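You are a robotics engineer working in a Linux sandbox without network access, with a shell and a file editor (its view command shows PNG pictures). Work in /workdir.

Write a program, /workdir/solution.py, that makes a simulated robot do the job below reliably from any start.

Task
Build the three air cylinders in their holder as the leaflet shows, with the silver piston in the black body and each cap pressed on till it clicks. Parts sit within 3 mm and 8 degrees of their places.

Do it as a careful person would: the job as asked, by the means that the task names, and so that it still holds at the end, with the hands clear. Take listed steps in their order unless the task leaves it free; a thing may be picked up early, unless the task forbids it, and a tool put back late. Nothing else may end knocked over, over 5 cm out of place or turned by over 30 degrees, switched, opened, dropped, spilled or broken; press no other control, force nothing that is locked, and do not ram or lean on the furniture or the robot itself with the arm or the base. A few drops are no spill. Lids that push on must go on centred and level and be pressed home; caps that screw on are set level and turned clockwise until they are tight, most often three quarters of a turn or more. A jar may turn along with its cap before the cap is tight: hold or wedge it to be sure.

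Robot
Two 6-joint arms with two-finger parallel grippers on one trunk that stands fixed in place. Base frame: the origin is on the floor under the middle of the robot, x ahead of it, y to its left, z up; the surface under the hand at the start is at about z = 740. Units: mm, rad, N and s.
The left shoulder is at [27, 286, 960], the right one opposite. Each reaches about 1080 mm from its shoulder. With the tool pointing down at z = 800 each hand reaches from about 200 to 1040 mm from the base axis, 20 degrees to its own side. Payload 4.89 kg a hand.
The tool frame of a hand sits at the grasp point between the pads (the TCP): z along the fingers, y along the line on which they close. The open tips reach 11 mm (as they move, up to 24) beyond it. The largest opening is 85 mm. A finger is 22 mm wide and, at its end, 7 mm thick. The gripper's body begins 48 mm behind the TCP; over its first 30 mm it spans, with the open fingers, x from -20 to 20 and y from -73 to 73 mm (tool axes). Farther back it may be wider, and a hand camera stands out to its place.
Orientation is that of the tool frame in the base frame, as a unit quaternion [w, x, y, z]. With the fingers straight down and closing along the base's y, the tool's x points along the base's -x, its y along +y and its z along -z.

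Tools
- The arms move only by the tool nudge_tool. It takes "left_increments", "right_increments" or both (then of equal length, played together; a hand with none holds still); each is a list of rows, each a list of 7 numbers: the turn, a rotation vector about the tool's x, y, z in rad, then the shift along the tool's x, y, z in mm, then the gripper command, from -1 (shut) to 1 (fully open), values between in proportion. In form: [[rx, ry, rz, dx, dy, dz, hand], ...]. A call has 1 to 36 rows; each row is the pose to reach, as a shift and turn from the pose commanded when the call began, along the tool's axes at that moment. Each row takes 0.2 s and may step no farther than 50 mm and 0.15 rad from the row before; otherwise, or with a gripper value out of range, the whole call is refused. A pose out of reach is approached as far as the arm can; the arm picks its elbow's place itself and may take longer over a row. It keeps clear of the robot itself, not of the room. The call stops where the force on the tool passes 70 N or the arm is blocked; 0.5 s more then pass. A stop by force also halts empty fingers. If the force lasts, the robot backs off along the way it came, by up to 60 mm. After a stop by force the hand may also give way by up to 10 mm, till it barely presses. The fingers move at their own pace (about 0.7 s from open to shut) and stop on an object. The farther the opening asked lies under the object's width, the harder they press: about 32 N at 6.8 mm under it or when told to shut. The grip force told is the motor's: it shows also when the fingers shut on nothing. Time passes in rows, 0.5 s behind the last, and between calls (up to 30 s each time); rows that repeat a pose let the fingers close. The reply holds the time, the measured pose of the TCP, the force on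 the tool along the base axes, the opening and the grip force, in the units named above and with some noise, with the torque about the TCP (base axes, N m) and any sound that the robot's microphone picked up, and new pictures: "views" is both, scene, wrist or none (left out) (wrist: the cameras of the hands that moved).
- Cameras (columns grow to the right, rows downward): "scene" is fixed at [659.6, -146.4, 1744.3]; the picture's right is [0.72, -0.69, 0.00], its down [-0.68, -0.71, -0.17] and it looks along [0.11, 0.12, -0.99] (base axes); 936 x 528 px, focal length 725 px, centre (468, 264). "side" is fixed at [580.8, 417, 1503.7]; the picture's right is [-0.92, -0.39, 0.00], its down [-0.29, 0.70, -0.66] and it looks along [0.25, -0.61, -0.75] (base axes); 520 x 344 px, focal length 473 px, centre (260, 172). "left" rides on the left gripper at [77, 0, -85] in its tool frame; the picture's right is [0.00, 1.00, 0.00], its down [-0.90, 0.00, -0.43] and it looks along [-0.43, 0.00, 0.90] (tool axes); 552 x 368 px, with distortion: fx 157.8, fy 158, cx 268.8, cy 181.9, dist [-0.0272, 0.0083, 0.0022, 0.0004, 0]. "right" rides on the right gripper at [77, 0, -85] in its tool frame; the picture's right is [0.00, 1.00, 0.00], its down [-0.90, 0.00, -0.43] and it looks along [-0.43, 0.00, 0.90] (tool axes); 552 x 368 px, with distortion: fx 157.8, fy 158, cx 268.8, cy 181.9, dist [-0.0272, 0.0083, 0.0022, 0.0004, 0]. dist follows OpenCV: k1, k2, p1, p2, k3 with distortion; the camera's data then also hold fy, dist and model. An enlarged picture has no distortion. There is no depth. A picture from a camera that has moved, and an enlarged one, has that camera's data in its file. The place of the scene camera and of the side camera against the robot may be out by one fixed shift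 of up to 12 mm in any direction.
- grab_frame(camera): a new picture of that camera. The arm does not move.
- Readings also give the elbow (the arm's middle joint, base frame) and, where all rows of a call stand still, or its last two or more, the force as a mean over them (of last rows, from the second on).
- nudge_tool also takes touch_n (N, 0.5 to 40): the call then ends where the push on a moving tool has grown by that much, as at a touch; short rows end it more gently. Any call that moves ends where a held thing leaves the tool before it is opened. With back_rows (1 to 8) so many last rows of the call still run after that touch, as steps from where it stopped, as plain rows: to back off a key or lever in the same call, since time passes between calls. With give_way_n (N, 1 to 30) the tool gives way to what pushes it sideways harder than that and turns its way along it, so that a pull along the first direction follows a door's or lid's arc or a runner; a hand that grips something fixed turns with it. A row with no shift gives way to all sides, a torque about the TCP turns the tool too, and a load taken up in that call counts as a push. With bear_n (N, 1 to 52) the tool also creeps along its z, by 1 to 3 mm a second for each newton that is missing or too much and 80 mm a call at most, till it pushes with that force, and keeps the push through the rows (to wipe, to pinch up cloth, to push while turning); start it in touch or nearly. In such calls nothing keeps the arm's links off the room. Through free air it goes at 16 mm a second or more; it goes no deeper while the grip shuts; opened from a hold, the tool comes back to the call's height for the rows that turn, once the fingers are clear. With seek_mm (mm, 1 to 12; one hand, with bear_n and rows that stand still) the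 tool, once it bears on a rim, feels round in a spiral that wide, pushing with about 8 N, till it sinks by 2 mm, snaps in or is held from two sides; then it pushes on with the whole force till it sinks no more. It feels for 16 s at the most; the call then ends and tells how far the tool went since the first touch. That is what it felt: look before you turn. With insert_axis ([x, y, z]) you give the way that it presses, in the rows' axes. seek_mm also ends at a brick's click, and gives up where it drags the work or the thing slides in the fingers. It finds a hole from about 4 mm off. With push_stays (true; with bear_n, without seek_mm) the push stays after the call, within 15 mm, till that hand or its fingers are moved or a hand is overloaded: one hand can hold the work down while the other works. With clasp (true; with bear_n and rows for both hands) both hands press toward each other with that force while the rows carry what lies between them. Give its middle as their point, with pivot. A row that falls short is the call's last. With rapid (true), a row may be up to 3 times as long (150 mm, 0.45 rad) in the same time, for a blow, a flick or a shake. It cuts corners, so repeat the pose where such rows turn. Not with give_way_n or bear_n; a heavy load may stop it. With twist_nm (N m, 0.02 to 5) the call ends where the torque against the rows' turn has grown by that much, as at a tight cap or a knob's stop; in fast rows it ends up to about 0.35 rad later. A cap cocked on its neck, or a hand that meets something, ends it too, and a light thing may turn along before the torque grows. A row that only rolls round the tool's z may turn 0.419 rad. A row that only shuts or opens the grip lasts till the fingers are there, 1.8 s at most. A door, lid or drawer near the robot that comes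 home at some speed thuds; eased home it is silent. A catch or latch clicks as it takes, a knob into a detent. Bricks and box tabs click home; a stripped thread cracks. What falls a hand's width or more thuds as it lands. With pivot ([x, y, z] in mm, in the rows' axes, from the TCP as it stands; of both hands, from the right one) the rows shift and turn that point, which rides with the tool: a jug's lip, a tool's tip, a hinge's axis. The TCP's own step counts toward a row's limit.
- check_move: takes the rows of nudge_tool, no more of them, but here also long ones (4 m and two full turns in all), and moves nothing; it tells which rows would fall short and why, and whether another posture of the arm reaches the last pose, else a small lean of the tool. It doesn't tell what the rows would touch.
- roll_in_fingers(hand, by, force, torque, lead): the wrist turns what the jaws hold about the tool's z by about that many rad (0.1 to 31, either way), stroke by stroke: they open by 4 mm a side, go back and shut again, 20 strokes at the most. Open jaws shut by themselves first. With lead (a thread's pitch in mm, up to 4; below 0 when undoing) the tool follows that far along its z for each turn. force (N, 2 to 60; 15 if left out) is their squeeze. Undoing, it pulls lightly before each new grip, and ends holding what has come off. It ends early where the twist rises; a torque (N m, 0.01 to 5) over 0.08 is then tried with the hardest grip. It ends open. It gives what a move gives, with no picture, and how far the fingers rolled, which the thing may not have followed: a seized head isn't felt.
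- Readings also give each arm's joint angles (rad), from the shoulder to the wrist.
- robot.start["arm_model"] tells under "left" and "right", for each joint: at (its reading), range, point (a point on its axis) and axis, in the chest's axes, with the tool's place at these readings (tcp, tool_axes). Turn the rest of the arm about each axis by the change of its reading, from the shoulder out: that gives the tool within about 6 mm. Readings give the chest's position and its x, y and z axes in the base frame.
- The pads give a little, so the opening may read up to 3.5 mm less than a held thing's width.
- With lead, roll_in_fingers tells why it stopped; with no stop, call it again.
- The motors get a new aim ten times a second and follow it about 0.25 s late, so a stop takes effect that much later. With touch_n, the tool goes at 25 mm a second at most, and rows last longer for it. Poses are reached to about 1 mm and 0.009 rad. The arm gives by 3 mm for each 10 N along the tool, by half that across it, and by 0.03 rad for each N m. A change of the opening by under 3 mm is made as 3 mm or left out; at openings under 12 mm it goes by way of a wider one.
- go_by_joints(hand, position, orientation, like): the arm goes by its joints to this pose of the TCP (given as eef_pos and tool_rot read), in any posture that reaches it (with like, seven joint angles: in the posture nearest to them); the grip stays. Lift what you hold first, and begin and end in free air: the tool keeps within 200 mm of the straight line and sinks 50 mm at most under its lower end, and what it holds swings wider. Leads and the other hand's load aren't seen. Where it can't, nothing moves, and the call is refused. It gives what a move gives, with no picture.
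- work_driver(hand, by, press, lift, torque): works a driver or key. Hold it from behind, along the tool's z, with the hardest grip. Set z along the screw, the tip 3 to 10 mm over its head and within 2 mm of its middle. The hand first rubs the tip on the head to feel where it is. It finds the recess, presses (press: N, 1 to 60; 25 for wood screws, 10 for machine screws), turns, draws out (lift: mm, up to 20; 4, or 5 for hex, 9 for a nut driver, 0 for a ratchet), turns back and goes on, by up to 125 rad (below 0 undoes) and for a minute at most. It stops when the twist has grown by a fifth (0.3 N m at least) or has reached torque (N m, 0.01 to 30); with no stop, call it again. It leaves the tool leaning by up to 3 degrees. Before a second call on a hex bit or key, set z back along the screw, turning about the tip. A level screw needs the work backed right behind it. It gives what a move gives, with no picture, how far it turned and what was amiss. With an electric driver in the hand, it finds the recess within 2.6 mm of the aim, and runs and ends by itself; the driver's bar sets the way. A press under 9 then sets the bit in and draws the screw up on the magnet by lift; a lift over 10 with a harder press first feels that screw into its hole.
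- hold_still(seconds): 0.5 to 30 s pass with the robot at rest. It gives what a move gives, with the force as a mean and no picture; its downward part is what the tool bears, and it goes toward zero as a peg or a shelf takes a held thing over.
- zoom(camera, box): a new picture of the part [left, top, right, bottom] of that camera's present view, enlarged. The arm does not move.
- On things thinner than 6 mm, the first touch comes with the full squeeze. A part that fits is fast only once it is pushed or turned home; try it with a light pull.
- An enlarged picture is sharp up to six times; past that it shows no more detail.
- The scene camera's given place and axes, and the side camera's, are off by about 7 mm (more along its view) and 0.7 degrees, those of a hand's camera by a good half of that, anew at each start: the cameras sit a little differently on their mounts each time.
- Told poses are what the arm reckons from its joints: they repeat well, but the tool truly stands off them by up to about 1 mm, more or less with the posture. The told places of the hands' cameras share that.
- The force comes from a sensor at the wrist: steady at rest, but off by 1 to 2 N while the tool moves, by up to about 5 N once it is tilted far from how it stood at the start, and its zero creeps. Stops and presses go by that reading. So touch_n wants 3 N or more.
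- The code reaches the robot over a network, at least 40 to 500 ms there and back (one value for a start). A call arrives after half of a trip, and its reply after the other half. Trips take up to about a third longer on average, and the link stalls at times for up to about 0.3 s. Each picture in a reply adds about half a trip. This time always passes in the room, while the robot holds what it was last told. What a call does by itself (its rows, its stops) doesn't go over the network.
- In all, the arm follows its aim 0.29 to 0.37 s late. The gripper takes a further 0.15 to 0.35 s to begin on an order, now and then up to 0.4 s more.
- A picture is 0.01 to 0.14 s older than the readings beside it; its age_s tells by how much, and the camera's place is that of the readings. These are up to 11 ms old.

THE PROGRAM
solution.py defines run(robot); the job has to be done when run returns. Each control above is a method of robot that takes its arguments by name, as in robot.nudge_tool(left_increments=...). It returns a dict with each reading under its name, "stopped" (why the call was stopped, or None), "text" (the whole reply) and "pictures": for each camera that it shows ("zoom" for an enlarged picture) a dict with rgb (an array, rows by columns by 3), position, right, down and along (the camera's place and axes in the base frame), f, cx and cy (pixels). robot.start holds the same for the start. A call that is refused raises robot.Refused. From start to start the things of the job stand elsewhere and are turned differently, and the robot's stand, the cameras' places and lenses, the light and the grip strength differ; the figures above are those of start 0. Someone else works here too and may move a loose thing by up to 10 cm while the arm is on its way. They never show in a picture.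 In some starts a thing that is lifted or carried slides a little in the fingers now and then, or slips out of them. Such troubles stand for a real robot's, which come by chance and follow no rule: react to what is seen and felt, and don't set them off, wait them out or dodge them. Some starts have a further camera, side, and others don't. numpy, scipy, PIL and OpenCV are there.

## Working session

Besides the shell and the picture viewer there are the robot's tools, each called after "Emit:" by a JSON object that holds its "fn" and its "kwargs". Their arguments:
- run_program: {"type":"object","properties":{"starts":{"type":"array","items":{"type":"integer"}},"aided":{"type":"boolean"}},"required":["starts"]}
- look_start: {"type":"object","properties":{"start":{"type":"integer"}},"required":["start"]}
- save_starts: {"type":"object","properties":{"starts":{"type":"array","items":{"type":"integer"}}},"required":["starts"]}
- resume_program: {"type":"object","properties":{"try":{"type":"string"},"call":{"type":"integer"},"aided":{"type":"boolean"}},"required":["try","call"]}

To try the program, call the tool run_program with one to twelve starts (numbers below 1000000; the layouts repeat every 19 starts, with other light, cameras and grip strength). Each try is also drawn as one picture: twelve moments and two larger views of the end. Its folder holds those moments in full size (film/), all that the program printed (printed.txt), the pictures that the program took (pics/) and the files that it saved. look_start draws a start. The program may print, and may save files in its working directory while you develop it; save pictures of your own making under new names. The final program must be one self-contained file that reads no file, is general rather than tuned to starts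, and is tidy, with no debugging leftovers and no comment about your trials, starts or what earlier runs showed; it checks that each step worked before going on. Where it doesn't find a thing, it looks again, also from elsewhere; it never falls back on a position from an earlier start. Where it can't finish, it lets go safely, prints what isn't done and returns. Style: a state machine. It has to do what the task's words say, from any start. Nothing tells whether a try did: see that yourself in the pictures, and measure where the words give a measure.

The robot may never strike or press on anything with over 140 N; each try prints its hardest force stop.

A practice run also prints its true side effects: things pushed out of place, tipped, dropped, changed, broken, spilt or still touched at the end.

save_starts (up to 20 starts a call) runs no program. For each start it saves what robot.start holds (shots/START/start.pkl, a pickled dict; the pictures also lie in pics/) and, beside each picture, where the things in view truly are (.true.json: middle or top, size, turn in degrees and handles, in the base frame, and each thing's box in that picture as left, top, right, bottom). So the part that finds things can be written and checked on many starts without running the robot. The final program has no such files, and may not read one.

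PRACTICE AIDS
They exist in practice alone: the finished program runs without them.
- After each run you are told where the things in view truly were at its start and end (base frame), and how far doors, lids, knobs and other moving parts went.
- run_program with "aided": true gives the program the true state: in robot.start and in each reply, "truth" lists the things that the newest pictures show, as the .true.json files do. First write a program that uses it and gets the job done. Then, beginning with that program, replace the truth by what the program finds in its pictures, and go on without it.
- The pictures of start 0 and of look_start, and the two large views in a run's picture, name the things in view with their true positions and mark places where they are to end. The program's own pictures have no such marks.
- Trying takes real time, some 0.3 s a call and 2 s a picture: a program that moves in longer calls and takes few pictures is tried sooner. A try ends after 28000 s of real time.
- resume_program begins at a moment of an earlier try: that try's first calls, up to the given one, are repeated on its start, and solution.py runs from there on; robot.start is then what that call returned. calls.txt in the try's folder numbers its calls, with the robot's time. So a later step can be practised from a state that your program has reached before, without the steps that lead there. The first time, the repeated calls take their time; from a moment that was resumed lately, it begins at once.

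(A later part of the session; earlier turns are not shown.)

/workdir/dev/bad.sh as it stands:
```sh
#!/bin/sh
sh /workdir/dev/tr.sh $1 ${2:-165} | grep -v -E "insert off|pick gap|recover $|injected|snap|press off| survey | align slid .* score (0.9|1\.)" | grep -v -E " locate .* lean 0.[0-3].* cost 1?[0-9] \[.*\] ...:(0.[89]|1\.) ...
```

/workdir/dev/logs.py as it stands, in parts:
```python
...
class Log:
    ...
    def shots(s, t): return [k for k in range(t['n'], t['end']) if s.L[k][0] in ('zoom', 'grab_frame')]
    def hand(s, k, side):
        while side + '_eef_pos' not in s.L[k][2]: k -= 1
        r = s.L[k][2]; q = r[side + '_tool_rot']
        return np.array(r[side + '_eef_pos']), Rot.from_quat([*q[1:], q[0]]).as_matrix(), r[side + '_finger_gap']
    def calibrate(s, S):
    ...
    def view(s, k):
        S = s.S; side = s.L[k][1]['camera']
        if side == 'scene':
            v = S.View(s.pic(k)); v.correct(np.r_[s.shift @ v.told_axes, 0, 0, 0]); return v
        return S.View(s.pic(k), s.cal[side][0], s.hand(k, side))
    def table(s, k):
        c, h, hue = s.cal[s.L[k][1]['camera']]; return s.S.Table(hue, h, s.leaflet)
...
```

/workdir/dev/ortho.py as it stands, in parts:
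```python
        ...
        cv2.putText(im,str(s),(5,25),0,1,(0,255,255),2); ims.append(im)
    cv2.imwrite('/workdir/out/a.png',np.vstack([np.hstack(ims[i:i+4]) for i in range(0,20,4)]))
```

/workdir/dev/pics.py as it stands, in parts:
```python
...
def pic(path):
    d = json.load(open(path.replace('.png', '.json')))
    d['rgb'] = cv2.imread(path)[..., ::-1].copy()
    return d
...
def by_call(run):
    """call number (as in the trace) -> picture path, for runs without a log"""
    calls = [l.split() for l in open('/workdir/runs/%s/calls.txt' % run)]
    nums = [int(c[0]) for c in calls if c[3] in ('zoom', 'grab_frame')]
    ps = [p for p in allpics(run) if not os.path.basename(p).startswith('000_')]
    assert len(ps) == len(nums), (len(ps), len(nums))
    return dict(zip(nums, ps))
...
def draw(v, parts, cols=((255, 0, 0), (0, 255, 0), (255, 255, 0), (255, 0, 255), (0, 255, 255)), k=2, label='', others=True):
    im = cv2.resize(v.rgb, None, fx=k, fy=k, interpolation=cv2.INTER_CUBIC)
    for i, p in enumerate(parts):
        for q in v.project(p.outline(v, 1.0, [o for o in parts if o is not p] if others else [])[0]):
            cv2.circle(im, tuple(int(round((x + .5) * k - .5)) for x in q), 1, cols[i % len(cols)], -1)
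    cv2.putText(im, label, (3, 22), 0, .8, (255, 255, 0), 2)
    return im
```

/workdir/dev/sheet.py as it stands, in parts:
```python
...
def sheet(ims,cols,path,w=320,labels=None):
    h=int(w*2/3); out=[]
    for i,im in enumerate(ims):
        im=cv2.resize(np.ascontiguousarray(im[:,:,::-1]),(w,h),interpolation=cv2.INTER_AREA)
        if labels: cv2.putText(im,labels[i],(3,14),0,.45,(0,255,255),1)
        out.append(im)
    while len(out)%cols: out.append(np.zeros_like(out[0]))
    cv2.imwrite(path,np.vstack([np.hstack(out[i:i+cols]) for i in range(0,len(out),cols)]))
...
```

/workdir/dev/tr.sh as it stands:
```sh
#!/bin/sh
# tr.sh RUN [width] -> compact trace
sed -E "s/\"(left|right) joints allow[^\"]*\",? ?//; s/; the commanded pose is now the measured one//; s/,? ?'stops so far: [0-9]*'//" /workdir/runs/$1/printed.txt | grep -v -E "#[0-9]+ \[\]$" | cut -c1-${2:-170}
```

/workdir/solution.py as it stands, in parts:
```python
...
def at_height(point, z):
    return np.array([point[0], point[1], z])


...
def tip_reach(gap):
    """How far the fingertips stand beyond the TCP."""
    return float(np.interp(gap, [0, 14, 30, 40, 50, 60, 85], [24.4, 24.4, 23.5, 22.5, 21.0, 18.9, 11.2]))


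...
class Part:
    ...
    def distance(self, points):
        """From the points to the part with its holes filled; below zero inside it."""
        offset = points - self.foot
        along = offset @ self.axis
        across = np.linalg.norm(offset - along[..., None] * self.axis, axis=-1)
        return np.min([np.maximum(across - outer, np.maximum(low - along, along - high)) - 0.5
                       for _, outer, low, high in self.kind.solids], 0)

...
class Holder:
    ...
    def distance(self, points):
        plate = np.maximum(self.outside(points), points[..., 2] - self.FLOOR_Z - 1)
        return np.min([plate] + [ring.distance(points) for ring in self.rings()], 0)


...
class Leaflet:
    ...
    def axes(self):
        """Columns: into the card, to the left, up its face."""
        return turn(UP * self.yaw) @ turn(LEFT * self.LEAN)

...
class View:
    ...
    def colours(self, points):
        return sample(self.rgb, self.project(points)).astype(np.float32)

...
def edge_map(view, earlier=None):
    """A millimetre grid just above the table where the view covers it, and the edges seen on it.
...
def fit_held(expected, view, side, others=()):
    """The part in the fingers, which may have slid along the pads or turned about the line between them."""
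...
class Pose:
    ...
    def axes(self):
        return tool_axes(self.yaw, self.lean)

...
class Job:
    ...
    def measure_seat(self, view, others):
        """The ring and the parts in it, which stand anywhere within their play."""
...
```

```bash
cd /workdir && for s in 40 42 43 44 45 47; do echo == $s; sh dev/bad.sh 009_start$s 150 | grep -v -E "find_holder|calibrate|finish|All three|wall|verify"; done
```

```text
== 40
== 42
== 43
      #81 ['stopped in row 11 (right hand): the held thing left the tool']
  172 #81 silver body2 align slid [0. 0. 0.] tilt 0.0 score 0.00 goal [0. 0. 0.]
Setback in align: stopped in row 11 (right hand): the held thing left the tool
  310 #149 silver piston1 align slid [-0.08  0.65 -0.05] tilt -0.0 score 0.86 goal [ 0.37 -0.21 -0.02]
  386 #191 spring0 search cca:0.96 cca:0.93 cca:0.85 ssp:0.94 ssp:0.83 | strays 
== 44
      #65 ['stopped in row 5 (left hand): the held thing left the tool']
  127 #65 black body1 align slid [0. 0. 0.] tilt 0.0 score 0.00 goal [0. 0. 0.]
Setback in align: stopped in row 5 (left hand): the held thing left the tool
  158 #84 black body1 locate left lean 0.00 yaw -0.26 cost 45 [770. 101. 759.] bbo/89:0.81 LENGTHWISE -> PICK
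  180 #92 black body1 set_down [700. 121. 760.] bbo/90:0.70 yaw -0.44 lean 0.00
  184 #96 black body1 locate left lean -0.80 yaw -1.99 cost 13 [688. 125. 760.] bbo/91:0.82 -> PICK
  212 #104 black body1 set_down [700. 121. 752.] bbo:0.70 yaw -0.44 lean 0.79
Setback in pick: the black body is no longer where it was
      #158 ['stopped in row 6 (right hand): the held thing left the tool']
  304 #158 silver body2 align slid [0. 0. 0.] tilt 0.0 score 0.00 goal [0. 0. 0.]
Setback in align: stopped in row 6 (right hand): the held thing left the tool
  419 #224 silver piston1 align slid [-0.11  0.36  0.11] tilt -0.1 score 0.87 goal [0.92 0.1  0.35]
== 45
      #83 ['stopped in row 10 (right hand): the held thing left the tool']
  174 #83 silver body2 align slid [0. 0. 0.] tilt 0.0 score 0.00 goal [0. 0. 0.]
Setback in align: stopped in row 10 (right hand): the held thing left the tool
      #243 ['the left tool went since the first touch: [2.1, 0.4, 0]']
== 47
  231 #108 silver piston1 locate right lean 0.00 yaw 0.60 cost 2 [767.  68. 760.] spi:0.62 -> CHOOSE
  242 #113 silver piston1 locate right lean 0.00 yaw 1.61 cost 3 [ 594. -249.  760.] spi:0.47 -> CHOOSE
  272 #126 silver piston1 align slid [-0.34  0.28 -0.32] tilt -0.0 score 0.87 goal [ 0.2  -0.07 -0.34]
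  432 #212 cap0 align slid [-0.3  -0.2   0.29] tilt 0.1 score 0.85 goal [0.02 0.96 0.35]
  502 #246 cap2 align slid [-0.46  0.06 -0.26] tilt 0.1 score 0.86 goal [-0.26  0.53  0.09]
```

```bash
cd /workdir && sh dev/tr.sh 009_start41 230 | sed -n 1,18p | cut -c1-230; cat dev/pics.py; cd dev; python - <<'E'
from logs import *
import solution as S
g=Log('009_start41').calibrate(S)
print(g.holder,g.leaflet)
ks=[k for k in range(len(g.L)) if g.L[k][0] in('zoom','grab_frame')]
print([k for k in ks if k<200])
def im(k):
    r=g.pic(k)['rgb']; r=cv2.resize(r,(780,int(780*r.shape[0]/r.shape[1]))); r=np.ascontiguousarray(r); cv2.putText(r,str(k),(5,25),0,.8,(255,0,0),2); return cv2.resize(r,(780,480))
a=[im(k) for k in (1,156,171,173,175,259)if k in ks]
print(len(a))
while len(a)%2: a.append(a[-1]*0)
cv2.imwrite('/workdir/out/a.png',np.vstack([np.hstack(a[i:i+2]) for i in range(0,len(a),2)])[...,::-1])
E
```

```text
    6 #1 red body0 find_holder 
   51 #4 red body0 calibrate [([0.6, 3.6, 3.2], [839.3, -111.2]), ([1.6, 2.5, 2.8], [839.8, -109.7])]
   56 #25 red body0 survey rbo:0.92 cca:0.87 bbo:0.86 cca:0.85 cca:0.85 bpi:0.76 sbo:0.58 bpi:0.75 ssp:0.80 ssp:0.75 spi:0.72 ssp:0.69 | strays 
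   96 #39 red body0 locate right lean 0.00 yaw 0.75 cost 0 [713. 186. 752.] rbo:0.97 -> PICK
  111 #43 red body0 pick gap 40.1
      #47 ['stopped in row 15 (right hand): the held thing left the tool']
  115 #47 red body0 align slid [0. 0. 0.] tilt 0.0 score 0.00 goal [0. 0. 0.]
Setback in align: stopped in row 15 (right hand): the held thing left the tool
  127 #48 red body0 recover 
  132 #56 red body0 survey cca:0.89 bbo:0.87 cca:0.85 cca:0.85 sbo:0.59 bpi:0.76 bpi:0.75 ssp:0.79 ssp:0.75 ssp:0.72 rbo:0.42 ssp:0.46 | strays [891. -59.] [966. -71.]
  174 #70 red body0 locate right lean 0.55 yaw 0.11 cost 39 [966. -71. 750.] uth:0.00 -> CHOOSE
  185 #74 red body0 locate right lean 0.00 yaw -0.17 cost 4 [885. -55. 761.] rbo/32:0.91 -> PICK
  205 #78 red body0 pick gap 39.6
  216 #82 red body0 set_down [670.  40. 752.] rbo:0.70 yaw 0.65 lean 0.57
  221 #86 red body0 locate right lean 0.00 yaw 0.65 cost 0 [670.  39. 752.] rbo:0.96 -> PICK
  235 #90 red body0 pick gap 39.6
  239 #94 red body0 align slid [-0.27 -0.09  0.06] tilt -0.0 score 0.98 goal [0.28 0.12 0.16]
  251 #96 red body0 insert off [  0.65   0.56 749.63]
import json, glob, os, numpy as np, cv2
def pic(path):
    d = json.load(open(path.replace('.png', '.json')))
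    d['rgb'] = cv2.imread(path)[..., ::-1].copy()
    return d
def allpics(run):
    return sorted(glob.glob('/workdir/runs/%s/pics/*.png' % run))
def sheet(imgs, name, cols=3, w=552):
    imgs = [cv2.resize(i, (w, int(w * i.shape[0] / i.shape[1])), interpolation=cv2.INTER_AREA) for i in imgs]
    h = max(i.shape[0] for i in imgs)
    rows = -(-len(imgs) // cols)
    out = np.zeros((rows * h, cols * w, 3), np.uint8)
    for k, i in enumerate(imgs):
        out[k // cols * h:k // cols * h + i.shape[0], k % cols * w:k % cols * w + w] = i
    cv2.imwrite('/workdir/out/%s.png' % name, out[..., ::-1])
def by_call(run):
    """call number (as in the trace) -> picture path, for runs without a log"""
    calls = [l.split() for l in open('/workdir/runs/%s/calls.txt' % run)]
    nums = [int(c[0]) for c in calls if c[3] in ('zoom', 'grab_frame')]
    ps = [p for p in allpics(run) if not os.path.basename(p).startswith('000_')]
    assert len(ps) == len(nums), (len(ps), len(nums))
    return dict(zip(nums, ps))
import re
def trace(run):
    out = []
    for l in open('/workdir/runs/%s/printed.txt' % run):
        m = re.match(r'\s*(\d+) #(\d+) (.*?)(\d?) (find_holder|calibrate|survey|search|locate|pick|align|insert|press|verify|recover|skip|finish)(.*)', l)
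        if m: out.append(dict(n=int(m[2]), kind=m[3], seat=int(m[4] or 0), state=m[5], info=m[6].strip()))
    return out
class Offline:
    """hand views of a run that has no log"""
    def __init__(s, S, run):
        s.S, s.run, s.B, s.T = S, run, by_call(run), trace(run)
        s.lens = pic('/workdir/runs/%s/pics/000_left.png' % run)
        v = S.View(pic(s.B[3])); s.holder, _ = S.find_holder(v, S.WORK_AREA.mean(0), np.ptp(S.WORK_AREA, axis=0) / 2, 2, S.spread(0.5, 0.035))
        s.leaflet = S.find_leaflet(v, s.holder); s.cal = {}; s.scene_holder = s.holder
        ks = [k for k in sorted(s.B) if k > 3][:10]
        for side, kk in (('left', ks[:5]), ('right', ks[5:])):
            views = [s.view(k, None, 85) for k in kk]
            c, h = S.refine_camera(views, s.holder)
            s.cal[side] = (c, h, np.median([S.table_hue(v, h) for v in views], 0))
        s.holder = h
        s.leaflet = S.replace(s.leaflet, x=s.leaflet.x + h.x - s.scene_holder.x, y=s.leaflet.y + h.y - s.scene_holder.y)
    def view(s, k, side, gap):
        S = s.S; p = pic(s.B[k]); v = S.View(p)
        cam = np.array([[0, 1, 0], [-0.9025, 0, -0.4306], [-0.4306, 0, 0.9025]]).T
        axes = v.told_axes @ cam.T; pos = v.told_position - axes @ [77, 0, -85]
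        return S.View(p, s.cal[side][0] if side else np.zeros(6), (pos, axes, gap))
    def first(s, n): return min(k for k in s.B if k >= n)
def draw(v, parts, cols=((255, 0, 0), (0, 255, 0), (255, 255, 0), (255, 0, 255), (0, 255, 255)), k=2, label='', others=True):
    im = cv2.resize(v.rgb, None, fx=k, fy=k, interpolation=cv2.INTER_CUBIC)
    for i, p in enumerate(parts):
        for q in v.project(p.outline(v, 1.0, [o for o in parts if o is not p] if others else [])[0]):
            cv2.circle(im, tuple(int(round((x + .5) * k - .5)) for x in q), 1, cols[i % len(cols)], -1)
    cv2.putText(im, label, (3, 22), 0, .8, (255, 255, 0), 2)
    return im
Holder(x=np.float64(839.8188341247435), y=np.float64(-109.71377895117156), yaw=np.float64(-0.0006959487832694203)) Leaflet(x=np.float64(975.8188341247435), y=np.float64(-133.71377895117155), yaw=np.float64(-0.06))
[3, 5, 7, 9, 11, 13, 16, 18, 20, 22, 24, 26, 27, 28, 29, 30, 31, 32, 33, 34, 35, 36, 37, 38, 40, 42, 44, 51, 53, 55, 57, 58, 59, 60, 61, 62, 63, 64, 65, 66, 67, 68, 69, 71, 73, 75, 77, 79, 87, 89, 91, 95, 101, 104, 106, 108, 112, 118, 121, 123, 125, 127, 129, 133, 139, 141, 143, 145, 149, 155, 157, 158, 159, 160, 161, 162, 163, 164, 165, 166, 167, 168, 169, 171, 173, 175, 179, 180, 181, 182, 183, 184, 185, 186, 187, 188, 189, 190, 191, 193, 195, 197]
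4
```

View /workdir/out/a.png

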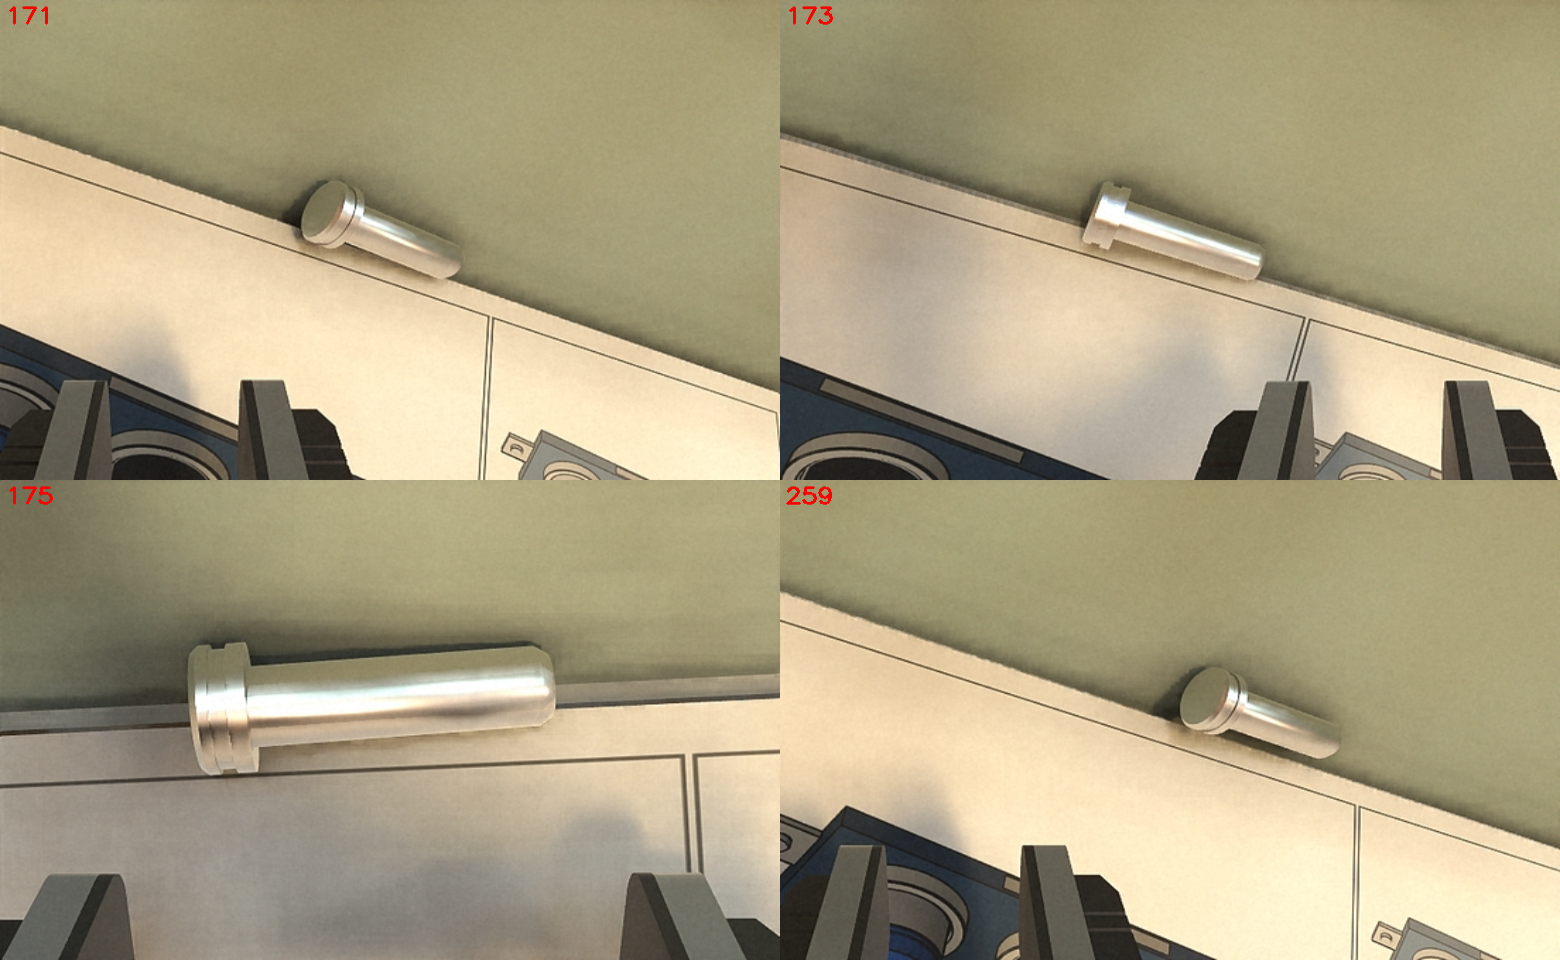

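```bash
cd /workdir/dev; python - <<'E'
from logs import *
import solution as S
np.set_printoptions(suppress=True,precision=1)
g=Log('009_start41').calibrate(S)
for k in (176,198,220,242):
    name,kw,r=g.L[k]; rows=np.array(kw['right_increments'])
    p0,a0,_=g.hand(k-1,'right'); p,a,gap=g.hand(k,'right')
    goal=p0+a0@rows[-1,3:6]; tip=S.tip_reach(gap)
    print(k,name,r['stopped'],'goal',goal,'got',p,'F',r['right_contact_force'],'T',r['right_wrist_torque'])
    for sy in (-1,1):
        print('   corners',[p+a@[x,sy*(gap/2+3),tip] for x in (-11,11)],[g.leaflet.distance(p+a@[x,sy*(gap/2+y),tip]).round(1) for x in (-11,) for y in (0,7)])
# leaflet foot from the hand picture
for k in (171,173,175):
    v=g.view(k); rgb=v.rgb.astype(float)
    out=[]
    for col in (30,120,430,520):
        line=rgb[:,col,0]; d=line[4:]-line[:-4]; row=np.argmax(d[:250])+2
        ray=v.axes@[(col-v.middle[0])/v.focal,(row-v.middle[1])/v.focal,1]; q=v.position+ray*(741-v.position[2])/ray[2]
        out.append((q[:2].round(1).tolist(),g.leaflet.distance(q).round(1)))
    print(k,out)
E
```

```text
176 nudge_tool stopped in row 6 (right hand): the force on the tool changed by as much as was asked; the commanded pose now lies on the row's line, as far along as the tool got goal [965.1 -66.8 770.1] got [965.3 -66.6 778. ] F [0.5, 0.0, 0.4] T [0.08, 0.07, 0.02]
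   corners [array([981.9, -98.2, 767.2]), array([963.9, -95.8, 754.8])] [np.float64(9.9), np.float64(10.3)]
   corners [array([989.6, -40.4, 767.3]), array([971.6, -38. , 754.9])] [np.float64(6.7), np.float64(6.2)]
198 nudge_tool stopped in row 7 (right hand): the force on the tool changed by as much as was asked; the commanded pose now lies on the row's line, as far along as the tool got goal [965.1 -67.3 770.7] got [965.  -67.2 777.5] F [0.7, -0.4, 0.0] T [0.1, 0.05, 0.02]
   corners [array([981.6, -98.8, 766.7]), array([963.6, -96.4, 754.3])] [np.float64(9.9), np.float64(10.3)]
   corners [array([989.3, -41. , 766.8]), array([971.3, -38.6, 754.4])] [np.float64(6.6), np.float64(6.2)]
220 nudge_tool stopped in row 5 (right hand): the force on the tool changed by as much as was asked; the commanded pose now lies on the row's line, as far along as the tool got goal [970.8 -67.5 767. ] got [971.  -67.7 784.6] F [0.8, 0.0, -0.3] T [0.04, 0.09, -0.03]
   corners [array([985.5, -98.8, 769.9]), array([965.4, -96.3, 761.3])] [np.float64(8.2), np.float64(8.6)]
   corners [array([992.6, -40.9, 770.1]), array([972.5, -38.5, 761.5])] [np.float64(5.4), np.float64(5.1)]
242 nudge_tool stopped in row 6 (right hand): the force on the tool changed by as much as was asked; the commanded pose now lies on the row's line, as far along as the tool got goal [971.3 -68.3 770.1] got [971.5 -67.8 779.5] F [0.6, 0.1, 0.3] T [0.01, 0.07, -0.03]
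   corners [array([986.2, -98.8, 764.8]), array([966.1, -96.5, 756.2])] [np.float64(5.0), np.float64(5.3)]
   corners [array([992.8, -40.9, 765. ]), array([972.7, -38.5, 756.4])] [np.float64(2.6), np.float64(2.3)]
171 [([982.3, -149.1], np.float64(-5.9)), ([983.5, -117.6], np.float64(-5.3)), ([905.5, -54.4], np.float64(65.5)), ([905.1, -22.0], np.float64(67.6))]
173 [([984.9, -148.0], np.float64(-8.1)), ([985.9, -120.6], np.float64(-7.5)), ([981.9, -10.1], np.float64(1.7)), ([892.5, -17.6], np.float64(78.7))]
175 [([981.0, -112.8], np.float64(-2.9)), ([997.0, -100.7], np.float64(-16.1)), ([983.3, -40.4], np.float64(-1.1)), ([983.8, -24.9], np.float64(-0.8))]
```

```bash
cd /workdir/dev; python - <<'E'
from logs import *
import solution as S
g=Log('009_start41').calibrate(S)
fr=[k for k in range(len(g.L)) if g.L[k][0]=='grab_frame']; print(fr)
v0=g.view(fr[1]); ims=[]
for k in (fr[3],fr[6],fr[7]):
    v=g.view(k); plane,t=S.edge_map(v,v0); busy=t[...,0]/(t[...,0]+.09)
    c=v.colours(plane).astype(np.uint8); m=(plane[...,0]>860)&(plane[...,0]<1080)&(plane[...,1]>-330)&(plane[...,1]<100)
    sl=S.ndimage.find_objects(m.astype(int))[0]
    ims.append(np.hstack([c[sl][::-1,::-1],np.dstack([busy[sl][::-1,::-1]*255]*3).astype(np.uint8)]))
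cv2.imwrite('/workdir/out/a.png',cv2.resize(np.vstack(ims)[...,::-1],None,fx=1.5,fy=1.5))
E
```

```text
[3, 26, 57, 157, 179, 201, 223, 245, 328]
```

View /workdir/out/a.png

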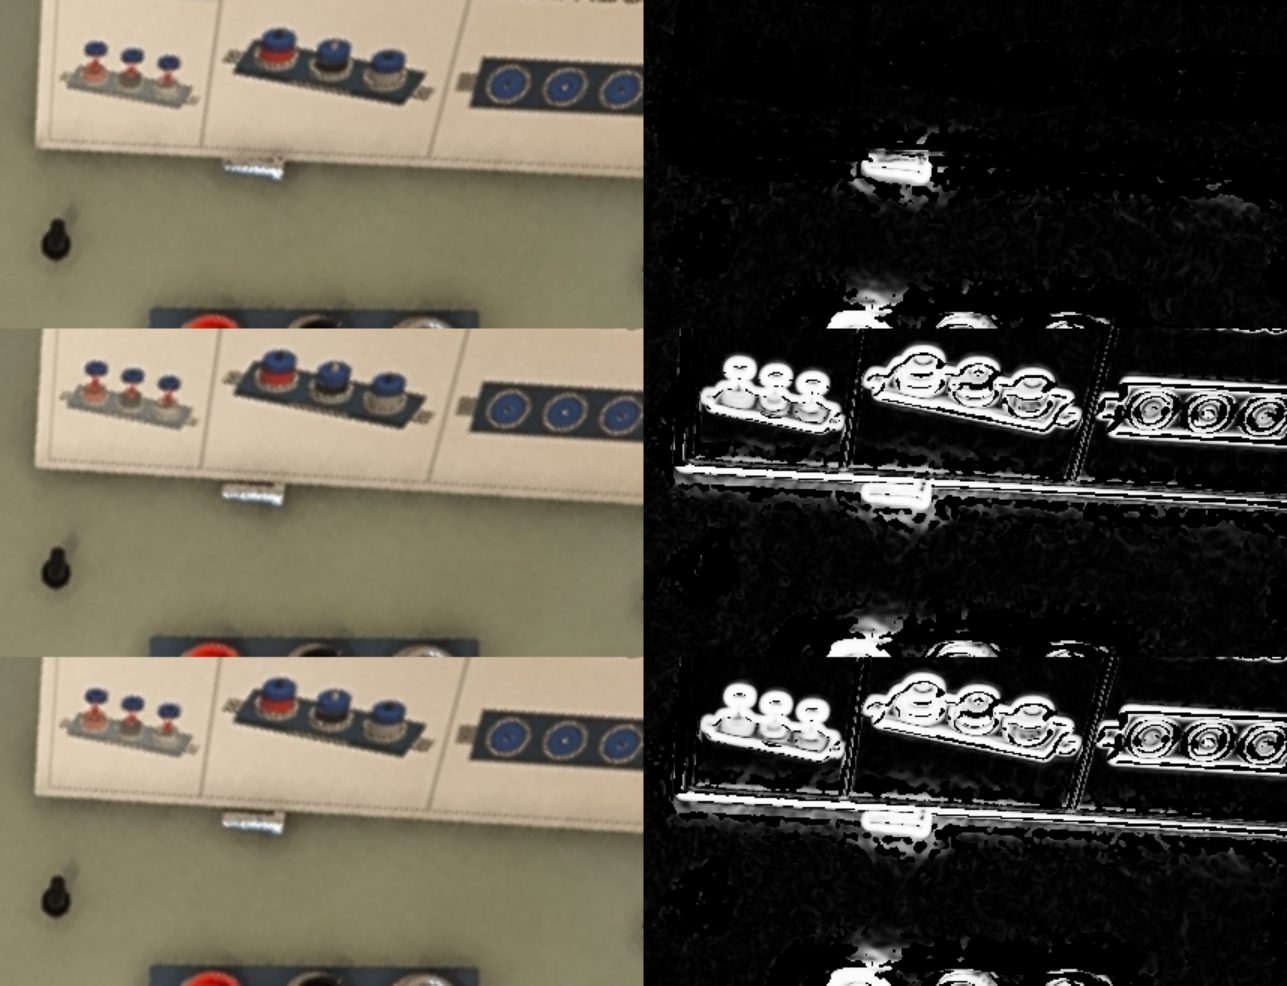

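```bash
cd /workdir/dev; cat > a1.py <<'E'
"""replay cap aligns"""
from logs import *
import solution as S
np.set_printoptions(suppress=True,precision=2)
def stacks(g,t):
    out=[]
    for u in g.T:
        if u['n']<t['n'] and u['state']=='verify' and u['seat']==t['seat'] and u['info'].startswith('[('): out=eval(u['info'])
    ks=[k for s,k in S.STEPS if s==t['seat']]
    return [S.Part(k,np.r_[p,k.home_z-750]) for k,(p,_) in zip(ks,out)]
def case(g,t):
    k=g.shots(t)[0]; v=g.view(k); side=g.L[k][1]['camera']; ring=g.cal[side][1].ring(t['seat'])
    J=S.Job.__new__(S.Job); J.steps=[(t['seat'],S.CAP)]; J.stacks=[stacks(g,t)]*3
    J.arm=type('A',(),{})(); J.arm.table=g.table(k)
    cap=S.fit_held(S.Part(S.CAP,S.at_height(ring.foot,808)),v,v.hand[1][:,1])
    r,parts=J.measure_seat(v,[cap])
    return v,cap,r,parts,ring,J
if __name__=='__main__':
    ims=[]
    for run,ns in (('009_start45',(231,238,244)),('009_start43',(255,)),('009_start47',(207,212))):
        g=Log(run).calibrate(S)
        for t in g.T:
            if t['n'] in ns and t['state']=='align':
                v,cap,r,parts,ring,J=case(g,t)
                print(run,t['n'],'cap',(cap.foot-ring.foot)[:2],'ring',r.foot-ring.foot,'%.2f'%r.score,[((p.foot-r.foot)[:2],round(p.score,2)) for p in parts],'old',[p.foot[:2] for p in J.stacks[0]])
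                ims.append(draw(v,[cap,r,*parts],label=str(t['n']))[60:700,250:850])
    sheet(ims,'a',3,520)
E
python a1.py
```

```text
009_start45 231 cap [0.47 0.69] ring [ 0.18 -0.14  0.02] 0.88 [(array([-0.36, -0.65]), 0.78), (array([0.1, 0.8]), 0.0), (array([-0.4, -1.3]), 0.0)] old [array([-0.3, -0.6]), array([0.1, 0.8]), array([-0.4, -1.3])]
009_start45 238 cap [0.48 0.36] ring [ 0.   -0.14 -0.  ] 0.90 [(array([-0.36, -0.64]), 0.84), (array([1.2 , 0.85]), 0.69), (array([-0.4, -1.3]), 0.0)] old [array([-0.3, -0.6]), array([0.1, 0.8]), array([-0.4, -1.3])]
009_start45 244 cap [0.72 0.09] ring [ 0.11  0.03 -0.05] 0.97 [(array([ 0.47, -0.28]), 0.83), (array([0.1, 0.8]), 0.0), (array([-0.4, -1.3]), 0.0)] old [array([-0.3, -0.6]), array([0.1, 0.8]), array([-0.4, -1.3])]
009_start43 255 cap [-0.14 -0.28] ring [ 0.06  0.05 -0.07] 0.92 [(array([-0.69,  0.56]), 0.85), (array([-0.07,  3.2 ]), 0.67), (array([0. , 0.7]), 0.0)] old [array([-0.6,  0.6]), array([-0.5,  1.1]), array([0. , 0.7])]
009_start47 207 cap [0.42 0.51] ring [0.07 0.1  0.32] 0.91 [(array([-0.3 ,  0.61]), 0.84), (array([-0.27,  1.08]), 0.62), (array([-0.4,  0.9]), 0.0)] old [array([-0.3,  0.6]), array([-0.5,  1. ]), array([-0.4,  0.9])]
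009_start47 212 cap [0.56 0.08] ring [ 0.16 -0.18  0.36] 0.93 [(array([-0.28,  0.63]), 0.87), (array([-0.15,  1.14]), 0.64), (array([-0.4,  0.9]), 0.0)] old [array([-0.3,  0.6]), array([-0.5,  1. ]), array([-0.4,  0.9])]
```

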